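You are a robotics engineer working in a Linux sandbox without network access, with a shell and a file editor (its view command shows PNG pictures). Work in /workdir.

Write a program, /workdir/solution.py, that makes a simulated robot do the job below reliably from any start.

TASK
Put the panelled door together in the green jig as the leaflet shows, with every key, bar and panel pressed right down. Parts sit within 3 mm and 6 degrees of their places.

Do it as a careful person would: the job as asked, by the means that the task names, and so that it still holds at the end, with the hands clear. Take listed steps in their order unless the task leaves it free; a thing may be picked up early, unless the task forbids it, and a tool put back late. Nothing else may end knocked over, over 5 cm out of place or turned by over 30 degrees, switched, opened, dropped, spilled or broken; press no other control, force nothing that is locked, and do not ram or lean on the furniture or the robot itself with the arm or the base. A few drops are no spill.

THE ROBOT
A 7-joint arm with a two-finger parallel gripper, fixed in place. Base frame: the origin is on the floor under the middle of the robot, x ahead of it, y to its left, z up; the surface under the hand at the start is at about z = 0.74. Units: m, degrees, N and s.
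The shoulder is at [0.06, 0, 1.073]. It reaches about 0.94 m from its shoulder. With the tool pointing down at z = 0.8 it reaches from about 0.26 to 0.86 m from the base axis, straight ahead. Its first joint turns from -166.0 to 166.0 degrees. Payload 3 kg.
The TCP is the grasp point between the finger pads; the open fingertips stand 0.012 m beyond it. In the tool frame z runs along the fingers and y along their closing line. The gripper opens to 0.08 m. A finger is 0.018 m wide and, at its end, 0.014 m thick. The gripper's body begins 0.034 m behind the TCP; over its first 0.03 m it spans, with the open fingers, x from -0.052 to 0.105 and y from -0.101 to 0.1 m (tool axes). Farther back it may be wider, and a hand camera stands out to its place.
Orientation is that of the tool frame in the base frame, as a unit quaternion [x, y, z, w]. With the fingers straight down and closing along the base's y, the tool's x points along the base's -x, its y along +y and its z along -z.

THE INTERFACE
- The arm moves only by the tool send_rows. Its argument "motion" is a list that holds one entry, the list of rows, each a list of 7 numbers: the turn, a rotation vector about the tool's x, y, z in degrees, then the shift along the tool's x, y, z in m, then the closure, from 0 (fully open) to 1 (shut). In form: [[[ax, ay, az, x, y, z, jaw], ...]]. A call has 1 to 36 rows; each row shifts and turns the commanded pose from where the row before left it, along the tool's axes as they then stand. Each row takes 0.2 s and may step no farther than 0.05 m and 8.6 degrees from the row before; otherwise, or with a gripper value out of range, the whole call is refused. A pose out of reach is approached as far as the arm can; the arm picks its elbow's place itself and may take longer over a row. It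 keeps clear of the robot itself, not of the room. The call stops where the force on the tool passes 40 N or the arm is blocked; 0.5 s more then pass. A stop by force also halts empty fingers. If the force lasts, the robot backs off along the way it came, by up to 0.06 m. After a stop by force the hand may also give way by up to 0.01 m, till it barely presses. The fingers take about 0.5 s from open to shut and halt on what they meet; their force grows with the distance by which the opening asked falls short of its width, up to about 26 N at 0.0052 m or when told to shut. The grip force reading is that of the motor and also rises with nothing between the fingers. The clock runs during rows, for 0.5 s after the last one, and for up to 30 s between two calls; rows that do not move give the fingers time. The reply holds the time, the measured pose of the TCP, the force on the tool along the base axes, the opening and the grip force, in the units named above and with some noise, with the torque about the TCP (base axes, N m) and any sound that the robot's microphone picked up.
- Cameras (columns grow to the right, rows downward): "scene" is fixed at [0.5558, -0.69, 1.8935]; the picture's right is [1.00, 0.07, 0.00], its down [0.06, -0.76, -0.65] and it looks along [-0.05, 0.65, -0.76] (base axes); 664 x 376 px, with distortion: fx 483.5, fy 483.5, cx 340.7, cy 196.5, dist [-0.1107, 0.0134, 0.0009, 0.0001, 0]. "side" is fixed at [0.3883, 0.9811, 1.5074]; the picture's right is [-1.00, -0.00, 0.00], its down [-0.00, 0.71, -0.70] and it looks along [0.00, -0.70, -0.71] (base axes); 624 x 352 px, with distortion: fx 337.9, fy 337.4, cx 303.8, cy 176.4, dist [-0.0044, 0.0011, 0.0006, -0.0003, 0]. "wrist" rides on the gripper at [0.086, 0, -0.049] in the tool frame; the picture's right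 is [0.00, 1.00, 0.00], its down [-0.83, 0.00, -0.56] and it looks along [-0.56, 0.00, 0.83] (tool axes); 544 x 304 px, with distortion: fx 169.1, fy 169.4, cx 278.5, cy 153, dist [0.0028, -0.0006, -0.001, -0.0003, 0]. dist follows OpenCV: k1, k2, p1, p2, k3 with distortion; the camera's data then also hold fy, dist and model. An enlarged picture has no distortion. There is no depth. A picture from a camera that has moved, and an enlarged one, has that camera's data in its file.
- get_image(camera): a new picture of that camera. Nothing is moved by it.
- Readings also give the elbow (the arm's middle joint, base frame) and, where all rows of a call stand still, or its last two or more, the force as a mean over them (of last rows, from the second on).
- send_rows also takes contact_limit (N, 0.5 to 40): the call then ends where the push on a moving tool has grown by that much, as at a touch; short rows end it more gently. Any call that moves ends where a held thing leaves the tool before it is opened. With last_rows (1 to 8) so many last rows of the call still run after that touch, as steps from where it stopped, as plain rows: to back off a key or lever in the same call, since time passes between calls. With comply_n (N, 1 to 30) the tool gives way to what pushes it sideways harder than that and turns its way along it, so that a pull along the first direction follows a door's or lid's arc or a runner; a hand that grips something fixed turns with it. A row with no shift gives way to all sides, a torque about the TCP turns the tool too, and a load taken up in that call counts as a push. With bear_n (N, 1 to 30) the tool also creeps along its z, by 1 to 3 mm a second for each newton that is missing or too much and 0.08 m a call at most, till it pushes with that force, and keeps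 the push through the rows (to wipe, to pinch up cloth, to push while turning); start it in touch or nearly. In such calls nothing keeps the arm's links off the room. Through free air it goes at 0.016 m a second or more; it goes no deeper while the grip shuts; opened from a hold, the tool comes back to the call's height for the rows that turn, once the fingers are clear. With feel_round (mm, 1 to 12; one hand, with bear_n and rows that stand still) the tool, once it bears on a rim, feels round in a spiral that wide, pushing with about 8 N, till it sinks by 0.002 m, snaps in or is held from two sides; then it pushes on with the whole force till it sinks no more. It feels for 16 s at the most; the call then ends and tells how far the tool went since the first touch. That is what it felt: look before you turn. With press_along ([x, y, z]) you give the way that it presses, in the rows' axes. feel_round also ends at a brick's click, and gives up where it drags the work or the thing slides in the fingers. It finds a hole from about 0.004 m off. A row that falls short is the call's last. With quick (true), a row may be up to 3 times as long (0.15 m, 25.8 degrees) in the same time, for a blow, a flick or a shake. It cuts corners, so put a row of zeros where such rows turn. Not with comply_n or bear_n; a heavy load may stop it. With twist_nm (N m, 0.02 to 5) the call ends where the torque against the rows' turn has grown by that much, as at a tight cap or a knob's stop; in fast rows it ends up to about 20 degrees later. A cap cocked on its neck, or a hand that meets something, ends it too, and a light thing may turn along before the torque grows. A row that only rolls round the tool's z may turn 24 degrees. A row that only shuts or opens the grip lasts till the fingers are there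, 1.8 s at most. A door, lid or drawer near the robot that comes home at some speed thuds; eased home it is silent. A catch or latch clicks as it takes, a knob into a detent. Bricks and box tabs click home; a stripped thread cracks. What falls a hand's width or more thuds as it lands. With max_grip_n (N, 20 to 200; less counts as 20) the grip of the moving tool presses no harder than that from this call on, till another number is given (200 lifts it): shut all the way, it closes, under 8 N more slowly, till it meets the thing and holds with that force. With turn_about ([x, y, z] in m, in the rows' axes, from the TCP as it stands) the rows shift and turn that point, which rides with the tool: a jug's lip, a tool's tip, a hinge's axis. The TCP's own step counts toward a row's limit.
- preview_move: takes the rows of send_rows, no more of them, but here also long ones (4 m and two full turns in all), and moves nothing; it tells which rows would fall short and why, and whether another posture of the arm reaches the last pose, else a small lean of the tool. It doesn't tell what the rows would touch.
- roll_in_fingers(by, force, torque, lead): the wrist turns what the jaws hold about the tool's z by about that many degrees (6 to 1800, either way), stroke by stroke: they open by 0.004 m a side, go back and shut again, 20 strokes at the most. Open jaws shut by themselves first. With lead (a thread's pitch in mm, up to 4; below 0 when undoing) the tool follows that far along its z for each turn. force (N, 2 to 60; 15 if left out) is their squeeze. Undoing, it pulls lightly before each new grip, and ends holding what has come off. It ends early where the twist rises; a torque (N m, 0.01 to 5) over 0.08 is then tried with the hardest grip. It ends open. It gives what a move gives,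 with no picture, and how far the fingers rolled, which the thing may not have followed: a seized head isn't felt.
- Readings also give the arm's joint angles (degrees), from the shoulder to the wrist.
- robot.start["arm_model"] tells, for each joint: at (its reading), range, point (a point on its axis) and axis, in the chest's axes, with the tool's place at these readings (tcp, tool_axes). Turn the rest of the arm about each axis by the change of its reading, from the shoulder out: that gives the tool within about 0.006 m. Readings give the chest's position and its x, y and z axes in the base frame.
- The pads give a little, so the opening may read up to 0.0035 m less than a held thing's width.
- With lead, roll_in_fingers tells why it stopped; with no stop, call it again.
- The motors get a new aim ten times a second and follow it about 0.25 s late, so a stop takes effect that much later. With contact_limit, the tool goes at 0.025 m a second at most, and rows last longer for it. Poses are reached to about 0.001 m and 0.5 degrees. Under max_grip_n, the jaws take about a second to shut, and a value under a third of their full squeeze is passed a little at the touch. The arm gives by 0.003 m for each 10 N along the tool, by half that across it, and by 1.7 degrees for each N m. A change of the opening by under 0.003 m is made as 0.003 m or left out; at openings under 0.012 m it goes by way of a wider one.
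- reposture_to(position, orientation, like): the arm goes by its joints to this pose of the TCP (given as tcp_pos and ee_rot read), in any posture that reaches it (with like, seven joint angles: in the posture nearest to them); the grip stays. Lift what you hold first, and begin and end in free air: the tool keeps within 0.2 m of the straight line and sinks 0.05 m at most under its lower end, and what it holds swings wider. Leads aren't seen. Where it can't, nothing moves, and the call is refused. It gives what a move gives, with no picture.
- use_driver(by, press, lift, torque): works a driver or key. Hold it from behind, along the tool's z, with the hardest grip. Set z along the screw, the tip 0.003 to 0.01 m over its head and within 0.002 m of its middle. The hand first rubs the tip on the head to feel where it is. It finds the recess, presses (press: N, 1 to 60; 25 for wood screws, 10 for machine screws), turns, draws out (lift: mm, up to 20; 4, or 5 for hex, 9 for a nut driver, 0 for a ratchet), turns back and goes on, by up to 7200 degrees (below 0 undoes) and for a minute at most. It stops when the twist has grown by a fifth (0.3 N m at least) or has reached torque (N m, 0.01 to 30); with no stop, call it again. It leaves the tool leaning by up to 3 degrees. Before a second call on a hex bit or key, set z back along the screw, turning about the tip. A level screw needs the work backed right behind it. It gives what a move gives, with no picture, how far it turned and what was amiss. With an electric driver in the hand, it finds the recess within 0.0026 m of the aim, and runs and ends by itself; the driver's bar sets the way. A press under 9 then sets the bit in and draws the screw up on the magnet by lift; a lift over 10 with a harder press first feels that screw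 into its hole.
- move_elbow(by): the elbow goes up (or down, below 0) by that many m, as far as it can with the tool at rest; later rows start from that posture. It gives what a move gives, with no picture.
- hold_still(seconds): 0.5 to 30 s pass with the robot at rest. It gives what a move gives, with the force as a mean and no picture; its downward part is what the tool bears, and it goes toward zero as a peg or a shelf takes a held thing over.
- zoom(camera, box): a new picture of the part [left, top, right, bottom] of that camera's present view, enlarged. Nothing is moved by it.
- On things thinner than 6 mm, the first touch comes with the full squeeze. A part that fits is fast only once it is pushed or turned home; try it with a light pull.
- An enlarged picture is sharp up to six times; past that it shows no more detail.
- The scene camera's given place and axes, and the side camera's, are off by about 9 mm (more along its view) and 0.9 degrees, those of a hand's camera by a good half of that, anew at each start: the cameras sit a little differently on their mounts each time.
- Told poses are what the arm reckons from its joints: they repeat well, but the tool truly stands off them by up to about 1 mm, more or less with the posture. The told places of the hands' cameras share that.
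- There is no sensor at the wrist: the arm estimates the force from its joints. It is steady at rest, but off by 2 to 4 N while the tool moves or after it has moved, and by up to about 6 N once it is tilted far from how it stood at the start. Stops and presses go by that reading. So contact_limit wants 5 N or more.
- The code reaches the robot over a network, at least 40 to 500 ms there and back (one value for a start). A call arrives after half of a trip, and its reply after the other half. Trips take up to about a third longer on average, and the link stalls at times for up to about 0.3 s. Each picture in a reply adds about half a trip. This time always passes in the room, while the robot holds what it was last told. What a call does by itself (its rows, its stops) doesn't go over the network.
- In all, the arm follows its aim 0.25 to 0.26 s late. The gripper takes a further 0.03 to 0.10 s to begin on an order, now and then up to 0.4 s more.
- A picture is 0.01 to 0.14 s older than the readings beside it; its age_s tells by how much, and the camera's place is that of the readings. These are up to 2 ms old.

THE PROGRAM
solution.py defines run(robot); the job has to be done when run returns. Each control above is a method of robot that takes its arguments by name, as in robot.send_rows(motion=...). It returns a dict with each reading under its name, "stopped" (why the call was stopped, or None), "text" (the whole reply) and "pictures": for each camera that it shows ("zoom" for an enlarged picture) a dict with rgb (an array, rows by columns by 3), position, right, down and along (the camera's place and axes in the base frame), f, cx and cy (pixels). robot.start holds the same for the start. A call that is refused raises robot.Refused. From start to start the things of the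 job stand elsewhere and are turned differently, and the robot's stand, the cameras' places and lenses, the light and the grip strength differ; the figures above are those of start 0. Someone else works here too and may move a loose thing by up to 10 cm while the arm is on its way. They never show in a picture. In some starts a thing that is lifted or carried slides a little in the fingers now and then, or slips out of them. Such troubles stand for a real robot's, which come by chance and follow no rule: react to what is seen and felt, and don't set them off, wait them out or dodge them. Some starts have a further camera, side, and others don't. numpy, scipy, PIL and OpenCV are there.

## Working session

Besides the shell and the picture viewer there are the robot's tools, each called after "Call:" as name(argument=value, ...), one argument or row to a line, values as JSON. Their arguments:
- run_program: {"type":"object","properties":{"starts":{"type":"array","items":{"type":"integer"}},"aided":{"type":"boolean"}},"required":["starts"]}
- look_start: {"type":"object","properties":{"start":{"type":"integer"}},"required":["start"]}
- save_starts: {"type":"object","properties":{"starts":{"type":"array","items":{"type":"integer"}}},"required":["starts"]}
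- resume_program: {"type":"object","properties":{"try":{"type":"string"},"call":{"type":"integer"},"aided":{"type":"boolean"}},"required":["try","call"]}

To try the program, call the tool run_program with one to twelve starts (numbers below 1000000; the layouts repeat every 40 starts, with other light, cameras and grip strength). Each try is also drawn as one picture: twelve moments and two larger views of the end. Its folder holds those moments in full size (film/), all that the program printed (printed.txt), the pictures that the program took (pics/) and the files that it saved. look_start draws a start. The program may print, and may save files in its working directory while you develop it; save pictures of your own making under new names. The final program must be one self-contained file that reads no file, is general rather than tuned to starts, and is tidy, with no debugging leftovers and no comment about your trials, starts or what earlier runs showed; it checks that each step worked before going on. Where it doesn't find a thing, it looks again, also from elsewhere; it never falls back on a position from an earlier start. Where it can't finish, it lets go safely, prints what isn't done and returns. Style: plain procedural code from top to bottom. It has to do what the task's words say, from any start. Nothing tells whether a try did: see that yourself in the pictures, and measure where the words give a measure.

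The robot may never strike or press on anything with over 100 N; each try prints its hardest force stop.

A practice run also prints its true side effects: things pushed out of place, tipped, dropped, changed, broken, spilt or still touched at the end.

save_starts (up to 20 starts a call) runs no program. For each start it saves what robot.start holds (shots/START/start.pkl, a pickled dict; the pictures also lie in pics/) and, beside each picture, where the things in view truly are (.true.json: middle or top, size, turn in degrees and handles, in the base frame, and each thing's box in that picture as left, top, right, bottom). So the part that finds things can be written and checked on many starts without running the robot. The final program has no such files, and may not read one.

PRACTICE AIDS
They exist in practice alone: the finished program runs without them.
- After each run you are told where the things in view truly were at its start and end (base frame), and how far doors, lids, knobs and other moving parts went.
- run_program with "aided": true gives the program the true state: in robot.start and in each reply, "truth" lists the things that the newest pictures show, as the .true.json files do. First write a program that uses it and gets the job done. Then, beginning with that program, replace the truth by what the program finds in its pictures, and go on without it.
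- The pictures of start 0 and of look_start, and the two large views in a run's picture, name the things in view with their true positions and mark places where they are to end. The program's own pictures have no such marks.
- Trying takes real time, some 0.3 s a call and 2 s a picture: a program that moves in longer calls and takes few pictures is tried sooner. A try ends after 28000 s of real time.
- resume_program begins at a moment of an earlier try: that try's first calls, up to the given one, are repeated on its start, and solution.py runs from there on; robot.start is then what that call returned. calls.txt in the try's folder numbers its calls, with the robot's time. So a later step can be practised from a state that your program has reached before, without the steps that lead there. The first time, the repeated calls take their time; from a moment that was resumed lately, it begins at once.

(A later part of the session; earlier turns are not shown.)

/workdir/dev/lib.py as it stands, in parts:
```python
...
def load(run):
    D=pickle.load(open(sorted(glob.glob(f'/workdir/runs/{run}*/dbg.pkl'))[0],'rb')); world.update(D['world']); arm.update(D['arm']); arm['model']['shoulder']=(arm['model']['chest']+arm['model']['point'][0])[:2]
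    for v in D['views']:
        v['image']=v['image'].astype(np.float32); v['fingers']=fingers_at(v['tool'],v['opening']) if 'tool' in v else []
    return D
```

View /workdir/start0/pics/000_scene.png

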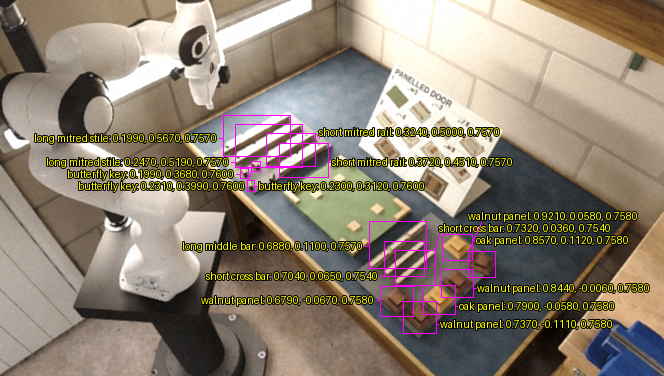

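```bash
cd /workdir && cat dev/lib.py dev/show.py dev/t_exam.py; grep -v "steer\|load free" runs/015_start32/dbg.txt | cut -c1-170 | tail -90; ls runs/015_start32; ls shots | tr '\n' ' '
```

```text
import glob,pickle,sys,time,json
for f in sorted(glob.glob('/workdir/src/*.py')): exec(compile(open(f).read(),f,'exec'))
sys.path.insert(0,'/workdir/dev'); from mont import mont
np.set_printoptions(suppress=True,linewidth=200,precision=2)
world['models']=kit_models()
def draw(v,bodies,sc=1.5,flip=True,text=None):
    im=cv2.resize(np.ascontiguousarray(v['image'].clip(0,255).astype(np.uint8)[...,::-1]),None,fx=sc,fy=sc,interpolation=cv2.INTER_CUBIC)
    B=[(world['models'][n] if isinstance(n,str) else n,T) for n,T in bodies]
    for k,(m,T) in enumerate(B):
        uv=edges_of(v,m,T,B[:k]+B[k+1:])[1]
        for u in ((uv+.5)*sc-.5): cv2.circle(im,(int(round(u[0]*16)),int(round(u[1]*16))),8,(255,0,255),-1,cv2.LINE_AA,4)
    im=np.ascontiguousarray(im[::-1,::-1]) if flip else im
    if text: cv2.putText(im,text,(4,14),0,0.45,(0,255,255),1)
    return im
def survey_views(s):
    st=pickle.load(open(f'/workdir/shots/{s}/start.pkl','rb')); note(st)
    arm['told mount']=arm['mount']=inv(arm['tool'])@told_pose(st['pictures']['wrist']); arm['offset']=np.zeros(3)
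    J,L=pickle.load(open(f'/workdir/runs/009_start{s}/log.pkl','rb')); V=[]
    for v in L:
        w=dict(image=v['rgb'].astype(np.float32),f=v['f'],centre=v['c'],told=v['told'],eye=v['told'],fingers=[],tag=v['tag'],reading=v['tool'],opening=v['opening'])
        if v['tag']!='scene': mount_view(w)
        V.append(w)
    return V
S12=[0,1,6,11,12,15,17,18,21,26,31,35]
def truth(s):
    out={}
    for c in ('scene','side','wrist'):
        for t in json.load(open(f'/workdir/shots/{s}/pics/000_{c}.true.json'))['things']: out[(t['name'],tuple(t['centre']))]=t
    return list(out.values())
NAME={'short mitred rail':'rail','long middle bar':'middle bar','butterfly key':'key','oak panel':'oak panel','long mitred stile':'stile','short cross bar':'cross bar','walnut panel':'walnut panel'}
def views32():
    P=pickle.load(open('/workdir/runs/008_start32/pics.pkl','rb')); X,B,E=pickle.load(open('/workdir/dev/ba3.pkl','rb'))[:3]
    V=[dict(image=p['rgb'].astype(np.float32),f=p['f'],centre=np.array([p['cx'],p['cy']])-.5,eye=told_pose(p)@twist(e)@X['X'],fingers=[],tag=p['tag']) for p,e in zip(P,E)]
    N={'cross':'cross bar','middle':'middle bar','panel':'oak panel'}
    return V,[(N.get(n,n),T) for n,T in B]
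def dbg(*a): pass
dbg_view=dbg_draw=dbg_snap=dbg
def load(run):
    D=pickle.load(open(sorted(glob.glob(f'/workdir/runs/{run}*/dbg.pkl'))[0],'rb')); world.update(D['world']); arm.update(D['arm']); arm['model']['shoulder']=(arm['model']['chest']+arm['model']['point'][0])[:2]
    for v in D['views']:
        v['image']=v['image'].astype(np.float32); v['fingers']=fingers_at(v['tool'],v['opening']) if 'tool' in v else []
    return D
exec(open('/workdir/dev/lib.py').read())
D=load(sys.argv[1]); ims=[]; sc=float(sys.argv[4]) if len(sys.argv)>4 else 1
for k in eval(sys.argv[2]):
    v=D['views'][abs(k)]; d=[p for n,p in D['draws'] if n==k]
    ims.append(draw(v,(d[-1] if d else [])+(v['fingers'] if k>=0 and len(sys.argv)>5 else []),sc,flip='tool' in v,text=str(k)))
mont(ims,int(sys.argv[3]),'/tmp/a.png')
exec(open('/workdir/dev/lib.py').read())
ims=[]
for s in eval(sys.argv[1]):
    D=load('016_start%d'%s); tr=truth(s)
    for name,T,vs in world['shots']:
        V=[D['views'][n] for n in vs]; t0=time.time()
        others=bodies_of([p for p in world['loose'] if not np.allclose(p[1],T)]+placed_parts())
        F,a=best_pose(V,name,T,others); c=centre_of(name,F)
        t=min(tr,key=lambda t:np.linalg.norm(np.array(t['centre'])*1000-c))
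        print(s,name,'%.2f'%a,'lean %.0f'%lean_of(F),'true tilt',t['tilt'],'err',(c-np.array(t['centre'])*1000).round(1),'guess off',(centre_of(name,T)-c).round(0),'%.0fs'%(time.time()-t0),flush=True)
379|v85 TEXT ['stopped in row 3: the held thing left the tool; the commanded pose is now the measured one']
379|v85 -- call 375
381|v86 rated middle bar 
381|v86 rated cross bar 0.37/0.80 0.29/0.65 0.30/0.30 0.31/0.29 0.26/0.30 0.16/0.47
381|v86 rated oak panel 0.87/0.67 0.84/0.66 0.84/0.29 0.80/0.25 0.69/0.22 0.67/0.22
381|v86 rated walnut panel 0.84/0.96 0.80/0.92 0.69/0.89 0.54/0.90 0.41/0.23
385|v88 examine cross bar [ 423.01 -389.19  747.24] 3.34 0.77
385|v88 plan fit [-19.    0.   14.5   0.  180.    0. ] (11.5, 10)
388|v89 last look [ 423.23 -389.22  747.09] 3.45 0.72
391|v89 feel 15 short 0.42 [1.4 0.5 0.9] None
392|v89 grip 11.20 [-0.5   0.3  -0.4  -0.    0.21 -0.05] [ 1.1 -0.5  0.9]
392|v89 roomiest [0.22 0.05 0.06]
395|v90 load 0.79 [-0.31  0.03 -0.14  0.03 -0.03  0.21]
397|v91 load 0.79 [-0.03 -0.   -0.12  0.01 -0.3   0.03]
397|v91 door [ 0.09  0.08  0.02  0.01 -0.    0.01]
399|v91 feel 23.41 short 23.61 [2.6 0.3 0.5] stopped in row 6: the force on the tool 
400|v91 feel round [-0.1  3.3 -0.9] [ 1.4 -0.3  7. ] None 36.0
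joint angles: [-8.1, 12.4, 0.6, 156.5, -0.8, 11.5, -6.1]
elbow: [0.2072, -0.0202, 1.3641]
joints allow a turn about the tool's z of: [170.0, -250.0]
the tool went since the first touch: [-0.0002, 0.0033, -0.0005]
chest position: [-0.0001, -0.0001, 1.073]
chest axes: [[1.0, 0.0, 0.0001], [0.0, 1.0, 0.0], [-0.0001, 0.0, 1.0]]
400|v91 left 21.21 [  0.22   3.22 -21.21   0.07  -0.19   0.61]
401|v92 load 0.81 [ 0.02 -0.04 -0.05  0.01 -0.04 -0.23]
401|v92 off [ 0.27  3.49 21.91]
404|v93 load 0.79 [-0.02 -0.01 -0.02 -0.03 -0.09  0.06]
404|v93 door [ 0.19 -0.06  0.07 -0.   -0.    0.03]
406|v93 feel 22.73 short 22.93 [1.5 0.7 5.7] stopped in row 7: the force on the tool 
407|v93 feel round [-0.5  3.4 -0.4] [-0.3 -0.5  7.4] None 36.3
joint angles: [-7.4, 12.5, 0.2, 156.3, -1.1, 11.8, -5.7]
elbow: [0.2081, -0.0189, 1.3641]
joints allow a turn about the tool's z of: [170.0, -250.0]
the tool went since the first touch: [-0.0007, 0.0036, -0.0003]
chest position: [-0.0002, -0.0001, 1.073]
chest axes: [[1.0, 0.0, 0.0002], [0.0, 1.0, 0.0], [-0.0002, 0.0, 1.0]]
407|v93 left 21.03 [ -0.02   4.4  -21.03   0.16  -0.09   0.46]
408|v94 load 0.79 [ 0.03  0.1  -0.04  0.04 -0.   -0.07]
408|v94 off [ 0.47  4.88 21.61]
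411|v95 load 0.74 [ 0.05  0.   -0.06  0.01  0.02  0.06]
411|v95 door [ 0.17 -0.16 -0.09  0.   -0.01  0.02]
413|v95 feel 22.99 short 23.29 [0.5 0.6 4.8] stopped in row 7: the force on the tool 
414|v95 feel round [-1.7  2.1 -0.6] [-1.3 -1.   8.5] None : 36.1
joint angles: [-8.3, 12.6, 0.8, 156.2, -0.6, 12.1, -8.3]
elbow: [0.2081, -0.02, 1.3641]
joints allow a turn about the tool's z of: [170.0, -250.0]
the tool went since the first touch: [-0.0019, 0.0025, -0.0004]
chest position: [-0.0002, -0.0001, 1.073]
chest axes: [[1.0, 0.0, 0.0002], [0.0, 1.0, 0.0], [-0.0002, 0.0, 1.0]]
414|v95 left 21.19 [  0.94   2.82 -21.18  -0.12   0.27  -1.4 ]
415|v96 load 0.77 [ 0.07  0.05 -0.04 -0.01  0.05  0.19]
415|v96 off [ 0.78  5.08 21.59]
418|v97 load 0.82 [ 0.04 -0.11 -0.34 -0.   -0.18 -0.01]
418|v97 door [ 0.19 -0.32 -0.11 -0.   -0.    0.01]
420|v97 feel 22.69 short 21.29 [2.8 0.1 0. ] stopped in row 8: the force on the tool 
421|v97 feel round [-1.8 -2.9 -1.5] [4.1 0.4 7.2] None rasp_force: 36.1
joint angles: [-8.4, 13.2, 0.1, 156.1, -0.4, 11.4, -7.3]
elbow: [0.211, -0.022, 1.362]
joints allow a turn about the tool's z of: [170.0, -250.0]
the tool went since the first touch: [-0.0012, -0.0031, -0.0004]
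chest position: [-0.0, -0.0001, 1.073]
chest axes: [[1.0, 0.0, 0.0], [0.0, 1.0, 0.0], [0.0, 0.0, 1.0]]
421|v97 left 18.29 [  1.08  -2.79 -18.28  -0.04  -0.09   0.62]
422|v98 load 0.64 [ 0.27  0.02 -3.84  0.02 -0.11  0.18]
422|v98 off [ 1.06  4.32 22.84]
425|v99 load 0.40 [ 0.05  0.56 -1.82  0.03 -0.01 -0.22]
426|v99 feel 42.49 short 0.42 [2.1 0.3 0.2] None
427|v99 feel 6.50 short 5.12 [ 1.2 -0.6  1.8] stopped in row 5: the force on the tool 
429|v99 -- call 425
432|v100 rated middle bar 
432|v100 rated cross bar 0.28/0.65 0.43/0.30 0.40/0.30 0.21/0.47 0.21/0.29 0.11/0.39
432|v100 rated oak panel 0.88/0.68 0.83/0.66 0.83/0.29 0.79/0.25 0.69/0.22 0.68/0.22
432|v100 rated walnut panel 0.83/0.99 0.79/0.92 0.68/0.89 0.56/0.91 0.40/0.23
436|v102 examine cross bar [ 654.8  -258.98  744.37] 0.81 0.39
436|v102 plan None None None
436|v102 -- call 432
441|v104 examine cross bar [ 660.2  -252.73  736.65] 3.08 0.39
441|v104 plan None None None
441|v104 -- call 437
447|v106 examine cross bar [ 662.01 -253.71  733.72] 2.40 0.41
447|v106 plan None None None
447|v106 -- call 443
453|v108 examine cross bar [ 663.76 -251.75  731.4 ] 1.46 0.34
453|v108 -- call 449
455|v109 rated middle bar 
455|v109 rated cross bar 0.32/0.65 0.45/0.30 0.40/0.30 0.31/0.29 0.16/0.46 0.12/0.39
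455|v109 rated oak panel 0.87/0.68 0.86/0.66 0.83/0.29 0.80/0.25 0.69/0.22 0.65/0.22
455|v109 rated walnut panel 0.83/0.99 0.80/0.92 0.69/0.88 0.55/0.91 0.17/0.23
459|v111 examine cross bar [ 655.48 -259.6   742.67] 1.18 0.43
459|v111 plan None None None
calls.txt
dbg.pkl
dbg.txt
film
film.png
pics
printed.txt
solution.py
0 1 10 11 12 13 14 15 16 17 18 19 2 20 21 22 23 24 25 26 27 28 29 3 30 31 32 33 34 35 36 37 38 39 4 5 6 7 8 9 
```

```bash
cd /workdir && for d in runs/016* runs/009_start{0,1,6,11}; do echo $d $(stat -c %y $d/printed.txt | cut -c12-19) $(cat $d/printed.txt | tail -1 | cut -c1-80); done; grep -v "steer\|load free" runs/015_start32/dbg.txt | cut -c1-150 | sed -n '1,30p;70,112p'
```

```text
runs/016_start11 15:44:31 real 57 s; calls 41 views 21 placed 0
runs/016_start15 15:44:36 real 54 s; calls 41 views 21 placed 0
runs/016_start18 15:44:31 real 58 s; calls 41 views 21 placed 0
runs/016_start35 15:44:33 real 60 s; calls 41 views 21 placed 0
runs/016_start6 15:44:26 real 54 s; calls 41 views 21 placed 0
runs/016_start7 15:44:35 real 53 s; calls 41 views 21 placed 0
runs/009_start0 13:42:11 at [762. 19. 758.] (430, np.float64(181.5098697526394), 20, 13) [ 4. 6.
runs/009_start1 13:41:57 at [ 463. -529. 758.] (430, np.float64(127.30068486285265), 20, 13) [ -28.2 -
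runs/009_start6 13:42:30 at [765. 23. 758.] (430, np.float64(181.87316426765355), 20, 13) [ 2.1 6.6
runs/009_start11 13:42:13 -1.799e+02]
13|v6 leaflet [ 35.13 202.03 -11.8 ] 0.89 J [465.12 -89.42 754.12] X [ 1.81 -0.23  4.31 -0.07  0.28  0.09]
13|v6 ===== stile (0, 84, 0)
13|v6 -- call 13
15|v7 rated stile 0.87/0.68 0.85/0.65 0.51/0.69 0.38/0.51 0.37/0.46 0.30/0.34
15|v7 rated rail 0.79/0.79 0.87/0.61 0.27/0.50 0.34/0.39 0.39/0.31 0.30/0.37
15|v7 rated key 1.00/0.70 1.00/0.70 1.00/0.64 1.00/0.57 1.00/0.31 1.00/0.30 1.00/0.29 1.00/0.28
19|v9 examine stile [439.46 274.17 748.49] 0.81 0.92
19|v9 plan fit [  0.  -2.  19.   0. 180.   0.] (36, 10)
22|v10 last look [439.4  274.02 748.67] 0.63 0.76
25|v10 feel 15 short 0.53 [-0.2  0.1  1. ] None
26|v10 grip 35.50 [ 0.14 -0.72 -0.63  0.   -0.    0.05] [0.5 0.8 0.9]
29|v11 load 0.88 [ 0.13  0.36  0.23  0.   -0.19 -0.03]
31|v12 load 0.88 [ 0.03  0.02  0.04  0.   -0.04  0.02]
31|v12 door [-0.17  0.15 -0.17 -0.01  0.   -0.01]
36|v12 feel 14.06 short 1.61 [-1.4  0.6  4.3] None
36|v12 left 0.06 [ 0.01  0.04 -0.06 -0.08 -0.13 -0.12]
37|v13 load 0.85 [ 0.03 -0.01  0.02 -0.   -0.12  0.05]
37|v13 off [0.46 0.18 0.75]
42|v13 feel 25.50 short 14.18 [-1.6  2.2  5.1] stopped in row 15: the force on the tool
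43|v13 press [0.18]
46|v14 door [0.77] last [ 0.09 -0.02  0.   -0.   -0.    0.05]
46|v14 ===== stile (0, -84, 0)
46|v14 -- call 46
50|v16 examine stile [435.97 341.89 748.38] 0.91 0.91
50|v16 plan fit [  0.  -2.  19.   0. 180.   0.] (36, 10)
53|v17 last look [435.92 341.94 748.25] 0.91 0.76
56|v17 feel 15 short 0.25 [-0.5  1.3  1.5] None
57|v17 grip 35.50 [-0.26 -0.36 -0.45 -0.12  0.34  0.05] [-0.2  0.8  0.5]
58|v17 STOP send_rows stopped in row 4: the held thing left the tool; the commanded pose is now the measured one
58|v17 TEXT ['stopped in row 4: the held thing left the tool; the commanded pose is now the measured one']
128|v34 examine rail [485.06 208.64 747.3 ] 1.43 0.83
128|v34 plan fit [ -15.   -2.   19. -180.    0.    0.] (36, 10)
131|v35 last look [485.13 208.46 747.64] 1.23 0.75
134|v35 feel 15 short -0.04 [1.1 0.6 2.1] None
135|v35 grip 35.20 [ 0.11  0.83  0.14  0.23  0.01 -0.29] [1.  0.3 2.6]
138|v36 load 0.82 [ 0.23  0.39  1.95 -0.06 -2.81  0.  ]
140|v37 load 0.83 [ 0.05  0.16 -0.13 -0.01  0.01 -0.16]
140|v37 door [ 0.4   0.21  0.08  0.01  0.01 -0.01]
143|v37 feel 8.57 short 0.33 [-0.8  1.5 -0.1] None
146|v37 feel 12.57 short 0.73 [1.4 1.6 3.8] None
146|v37 left -0.33 [-0.28 -0.01  0.32  0.06  0.06  0.13]
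147|v38 load 0.83 [ 0.09 -0.09 -0.17  0.02  0.03  0.03]
147|v38 off [0.18 0.42 0.2 ]
152|v38 feel 34 short 13.93 [-0.8  1.2  0.9] stopped in row 18: the force on the tool
153|v38 press [-0.07]
155|v39 door [0.72 0.86 0.76 0.74] last [-0.01  0.05  0.   -0.   -0.   -0.15]
155|v39 ===== key (122, 85, 5)
155|v39 -- call 155
159|v41 examine key [306.69 136.55 748.61] 0.51 0.70
159|v41 plan fit [   0.      0.     26.5  -127.28  127.28    0.  ] (24, 10)
162|v42 last look [306.83 136.54 747.72] 0.26 0.68
165|v42 feel 14.84 short -0.72 [ 0.5 -0.1  1.8] None
166|v42 grip 23.00 [ 0.48 -0.25  0.32 -0.11 -0.12 -0.06] [0.4 0.1 1.8]
166|v42 roomiest [-0.19  0.11  0.44]
168|v42 REFUSED reposture_to it found no way there; nothing moved
169|v42 REFUSED reposture_to it found no way there; nothing moved
174|v43 load 0.53 [-0.25  0.22 -0.38 -0.06  0.31  0.04]
176|v44 load 0.53 [ 0.02  0.05 -0.04 -0.01  0.09 -0.01]
176|v44 door [-0.33  0.14  0.05 -0.    0.   -0.01]
182|v44 feel 16.34 short 1.47 [-0.1  1.8  4.9] None
182|v44 left 0.14 [-0.38 -0.07 -0.13 -0.01  0.02 -0.17]
183|v45 load 0.04 [-0.   -0.02 -0.01 -0.02  0.01  0.02]
183|v45 off [0.27 0.35 0.14]
188|v45 feel 29 short 14.04 [0.3 2.1 2.6] stopped in row 17: the force on the tool
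189|v45 press [0.04]
191|v46 door [0.73 0.85 0.78 0.78 0.49] last [ 0.01  0.04  0.   -0.    0.   -0.  ]
191|v46 ===== key (-122, 85, 5)
191|v46 -- call 189
195|v48 examine key [303.85 192.47 748.39] 0.78 0.75
195|v48 plan fit [   0.      0.     26.5  -127.28  127.28    0.  ] (24, 10)
198|v49 last look [303.86 192.49 748.26] 0.73 0.67
201|v49 feel 14.80 short -0.46 [1.8 0.8 1.2] None
202|v49 grip 23.00 [-0.64 -0.01  0.36  0.22 -0.13  0.18] [1.7 0.8 1.3]
```

```bash
cd /workdir && export OMP_NUM_THREADS=1 && timeout 400 python dev/t_exam.py "[35,18]"; ls runs/016_start35; cat dev/tail_exp4.py
```

```text
35 key 0.83 lean 26 true tilt 26 err [0.6 0.  0.5] guess off [6. 4. 4.] 3s
35 key 0.66 lean 1 true tilt 0 err [0.1 0.  1.1] guess off [ 1.  1. -1.] 3s
35 key 0.74 lean 0 true tilt 0 err [31.8 32.2  0.6] guess off [-1.  1. -0.] 0s
35 key 0.79 lean 0 true tilt 0 err [0.  0.6 1. ] guess off [ 1.  1. -0.] 0s
35 stile 0.84 lean 1 true tilt 0 err [ 0.7 -0.2  0.2] guess off [0. 1. 0.] 0s
35 stile 0.92 lean 1 true tilt 0 err [0.7 0.2 0.8] guess off [-0. -1.  0.] 0s
18 key 0.62 lean 1 true tilt 0 err [1.  0.4 0.6] guess off [ 4.  1. -0.] 3s
18 key 0.65 lean 1 true tilt 0 err [0.7 0.6 0.1] guess off [3. 1. 0.] 4s
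18 key 0.80 lean 0 true tilt 0 err [32.9 32.4  0.2] guess off [2. 1. 0.] 0s
18 key 0.72 lean 1 true tilt 0 err [ 0.7 -0.2  0.9] guess off [ 1.  2. -0.] 0s
18 stile 0.96 lean 0 true tilt 0 err [0.6 0.5 0.3] guess off [ 0. -0.  0.] 0s
18 stile 0.93 lean 0 true tilt 0 err [-0.1 -0.1  0.1] guess off [-2. -0. -0.] 0s
calls.txt
dbg.pkl
dbg.txt
film
film.png
pics
printed.txt
solution.py

def run(robot):
    wake(robot); world.update(models=kit_models(), placed=[], loose=[], spots=[])
    if not find_jig(): return
    world['shots'] = []
    for first in ('key', 'oak panel'):
        survey(first)
    for name, T in world['loose']:
        centre, views = centre_of(name, T), []
        if name in ('key', 'stile') or lean_of(T) > 5:
            heading, away = bearing_of(centre), 130 + 0.7 * world['models'][name]['high'][0]
            for turned in (-35, 35):
                view = view_of(centre, box_of(name, T, 18), itertools.product((away, away + 40), heading + turned * np.array([1, 4, 2.5, 0]), (25, 12, 35)))
                views += [view['n']] if view else []
            world['shots'].append((name, T, views)); dbg(name, T[:3, 3], views)
```

```bash
cd /workdir && grep -v "steer" runs/015_start32/dbg.txt | cut -c1-150 | sed -n '32,80p'; grep "load free" runs/015_start32/dbg.txt | cut -c1-100 | sed -n '12,50p'; grep -n "left the" runs/015_start32/dbg.txt | cut -c1-60
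```

```text
58|v17 STOP send_rows stopped in row 4: the held thing left the tool; the commanded pose is now the measured one
58|v17 TEXT ['stopped in row 4: the held thing left the tool; the commanded pose is now the measured one']
58|v17 -- call 58
60|v18 rated stile 0.86/0.67 0.50/0.68 0.36/0.47 0.24/0.44 0.15/0.41
60|v18 rated rail 0.78/0.77 0.87/0.57 0.27/0.48 0.31/0.39 0.22/0.37 0.11/0.45
60|v18 rated key 1.00/0.68 1.00/0.68 1.00/0.59 1.00/0.55 1.00/0.28 1.00/0.27 1.00/0.26 1.00/0.26
64|v20 examine stile [435.76 342.03 747.61] 1.13 0.87
64|v20 plan fit [  0.  -2.  19.   0. 180.   0.] (36, 10)
67|v21 last look [435.82 341.92 747.88] 1.10 0.76
70|v21 feel 15 short 0.02 [0.2 0.1 0.8] None
71|v21 grip 35.50 [ 0.04 -0.43 -0.02 -0.    0.11 -0.03] [-0.1  0.4 -0.1]
74|v22 load free 0.77 [ 0.34  0.25 -0.07 -0.09 -0.06 -0.01]
74|v22 load 0.76 [ 0.12  0.23 -0.   -0.03 -0.01  0.01]
76|v23 load free 0.76 [ 0.18  0.1   0.01 -0.11  0.01 -0.08]
76|v23 load 0.79 [ 0.08  0.1   0.02 -0.03  0.01 -0.07]
76|v23 door [-0.04  0.04 -0.06 -0.    0.   -0.01]
82|v23 feel 12.70 short 4.21 [-2.5  0.3 15.4] None
82|v23 left 3.00 [-0.36  0.77 -3.01  0.52  0.25 -0.17]
83|v24 load free 0.74 [ 0.57 -0.06 -0.19 -0.04  0.52  0.08]
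83|v24 load 0.77 [ 0.05 -0.04 -0.14  0.01  0.51  0.06]
83|v24 off [0.64 0.05 0.65]
88|v24 feel 25.50 short 13.98 [ 2.7  0.4 -0.2] stopped in row 14: the force on the tool
89|v24 press [-0.02]
92|v25 door [0.8  0.87] last [-0.27 -0.14  0.    0.    0.    0.01]
92|v25 ===== rail (121, 0, 0)
92|v25 -- call 92
96|v27 examine rail [488.72 140.6  748.6 ] 0.99 0.86
96|v27 plan fit [-15.  -2.  19.   0. 180.   0.] (36, 10)
99|v28 last look [488.69 140.5  748.67] 0.80 0.77
102|v28 feel 15 short -0.37 [0.  1.2 0.9] None
103|v28 grip 35.20 [ 0.02 -0.14  0.27 -0.34 -0.01 -0.08] [-0.2  1.3  1.1]
106|v29 load free 0.81 [ 0.03  0.26  0.49 -0.2   0.15  0.09]
106|v29 load 0.80 [ 0.07  0.3   0.33 -0.06  0.06  0.09]
108|v30 load free 0.80 [-0.06 -0.01  0.31  0.06 -0.06  0.05]
108|v30 load 0.79 [-0.04  0.02  0.2   0.03 -0.06  0.02]
108|v30 door [ 0.18  0.03  0.13  0.   -0.   -0.01]
111|v30 feel 8.46 short 0.02 [ 0.3 -0.1  1.4] None
115|v30 feel 12.46 short 1.52 [-2.3  0.8  5.3] None
115|v30 left 0.06 [-0.44  0.19 -0.06  0.   -0.1   0.08]
116|v31 load free 0.78 [ 0.21  0.04 -0.03  0.11  0.19 -0.02]
116|v31 load 0.75 [ 0.09  0.02 -0.    0.02  0.14 -0.03]
116|v31 off [0.32 0.34 0.23]
121|v31 feel 34 short 14.04 [-0.4  0.5  3. ] stopped in row 19: the force on the tool
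122|v31 press [0.04]
124|v32 door [0.75 0.82 0.76] last [ 0.09  0.15 -0.    0.   -0.   -0.06]
124|v32 ===== rail (-121, 0, 0)
124|v32 -- call 124
128|v34 examine rail [485.06 208.64 747.3 ] 1.43 0.83
128|v34 plan fit [ -15.   -2.   19. -180.    0.    0.] (36, 10)
147|v38 load free 0.85 [ 0.15 -0.06 -0.33  0.1  -0.08  0.01]
174|v43 load free 0.56 [ 0.15  0.28 -0.61 -0.09  0.7   0.03]
176|v44 load free 0.54 [ 0.22  0.07 -0.15  0.01  0.3  -0.02]
183|v45 load free 0.03 [ 0.13 -0.04 -0.08 -0.04  0.04  0.02]
210|v50 load free 0.45 [-1.73 -0.02  1.22  0.01 -0.97  0.2 ]
212|v51 load free 0.52 [ 1.9   0.38 -1.05 -0.05  0.12  0.03]
220|v52 load free 0.03 [ 4.56  0.36 -2.82 -0.09  1.39  0.11]
242|v57 load free 0.49 [-0.69  0.33  0.27 -0.14  0.05  0.06]
244|v58 load free 0.44 [-1.81 -0.17  1.05  0.07 -0.41  0.08]
251|v59 load free 0.00 [-0.01  0.01 -0.02 -0.04  0.21  0.03]
273|v64 load free 0.47 [-1.52 -0.16  1.03 -0.   -0.58  0.21]
275|v65 load free 0.40 [-1.93 -0.21  1.08  0.16 -0.26  0.05]
279|v66 load free 0.14 [ 0.15  0.02 -0.11  0.07  0.38 -0.05]
303|v72 load free 0.82 [ 0.63  0.32 -0.14 -0.36  0.14  0.08]
305|v73 load free 0.81 [ 0.65  0.03 -0.21 -0.23  0.04 -0.07]
310|v74 load free 0.86 [ 0.69 -0.   -0.29 -0.06 -0.04  0.05]
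341|v79 load free 0.78 [-0.92  0.25  1.03  0.07 -0.34  0.49]
343|v80 load free 0.77 [-0.79  0.06  0.74  0.05 -0.8   0.01]
350|v81 load free 0.72 [ 1.79  0.44 -1.96  0.    0.84 -0.17]
395|v90 load free 0.87 [-0.42  0.04 -0.48  0.09 -0.47  0.2 ]
397|v91 load free 0.83 [ 0.12  0.01 -0.43  0.03 -0.35  0.03]
401|v92 load free 0.90 [ 0.06 -0.02 -0.59  0.02 -0.58 -0.24]
404|v93 load free 0.89 [-0.02 -0.02 -0.55 -0.08 -0.73  0.06]
408|v94 load free 0.87 [ 0.08  0.08 -0.81  0.16 -0.78 -0.02]
411|v95 load free 0.83 [ 0.34  0.02 -1.11  0.05 -0.64  0.1 ]
415|v96 load free 0.87 [ 0.12 -0.02 -0.96 -0.04 -0.89  0.28]
418|v97 load free 0.89 [ 0.19 -0.1  -1.33 -0.   -1.17  0.04]
422|v98 load free 0.86 [ 0.92  0.03 -4.36 -0.08 -0.4   0.19]
425|v99 load free 0.79 [ 1.2   0.57 -1.92  0.13  0.   -0.25]
40:58|v17 STOP send_rows stopped in row 4: the held thing le
41:58|v17 TEXT ['stopped in row 4: the held thing left the t
316:379|v85 STOP send_rows stopped in row 3: the held thing 
317:379|v85 TEXT ['stopped in row 3: the held thing left the
```

```bash
cd /workdir && cat > /tmp/q.py <<'E'
exec(open('/workdir/dev/lib.py').read())
D=load('015')
for k in (55,56,57,58,376,377,378,379):
    c,a,o=D['log'][k]
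    print(k,c,{x:y for x,y in a.items() if x!='motion'} if c=='send_rows' else '', o['time'],o['tcp_pos'],o['opening'],o['grasp_force'],o['stopped'])
print(D['log'][57][2]['text'][:900])
print([ (c,round(o['time'])) for c,a,o in D['log'][13:47]])
E
python /tmp/q.py; cat runs/015_start32/printed.txt
```

```text
55 send_rows {'contact_limit': 8} 108.5 [0.4366, 0.3401, 0.7675] 0.0458 0.2 None
56 send_rows {} 110.2 [0.4363, 0.3396, 0.7677] 0.0355 36.3 None
57 send_rows {} 112.0 [0.436, 0.3398, 0.8129] 0.0 26.1 stopped in row 4: the held thing left the tool; the commanded pose is now the measured one
58 reposture_to  114.6 [0.4822, 0.283, 1.1141] 0.0 26.2 None
376 send_rows {'contact_limit': 8} 660.5 [0.4467, -0.0529, 0.775] 0.0218 0.1 None
377 send_rows {} 661.8 [0.4473, -0.0527, 0.7747] 0.0115 35.5 None
378 send_rows {} 663.4 [0.4468, -0.0528, 0.8074] 0.0 27.7 stopped in row 3: the held thing left the tool; the commanded pose is now the measured one
379 reposture_to  666.9 [0.4694, -0.4734, 1.1142] 0.0 27.5 None
time: 112.0
tcp_pos: [0.436, 0.3398, 0.8129]
ee_rot: [-0.026, 1.0, 0.001, -0.002]
contact_force: [0.4, 0.4, -0.9]
torque: [-0.08, -0.04, -0.1]
opening: 0.0
grasp_force: 26.1
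joint angles: [42.2, 20.9, -0.1, 135.5, 0.6, 23.7, 38.6]
elbow: [0.2009, 0.1271, 1.3391]
joints allow a turn about the tool's z of: [120.0, -290.0]
chest position: [-0.0, -0.0001, 1.073]
chest axes: [[1.0, 0.0, 0.0], [0.0, 1.0, 0.0], [0.0, 0.0, 1.0]]
stopped in row 4: the held thing left the tool; the commanded pose is now the measured one
Not done: cross bar
real 710 s; calls 460 views 112 placed 9Traceback (most recent call last):
  File "/tmp/q.py", line 7, in <module>
    print([ (c,round(o['time'])) for c,a,o in D['log'][13:47]])
                     ~^^^^^^^^
KeyError: 'time'
```

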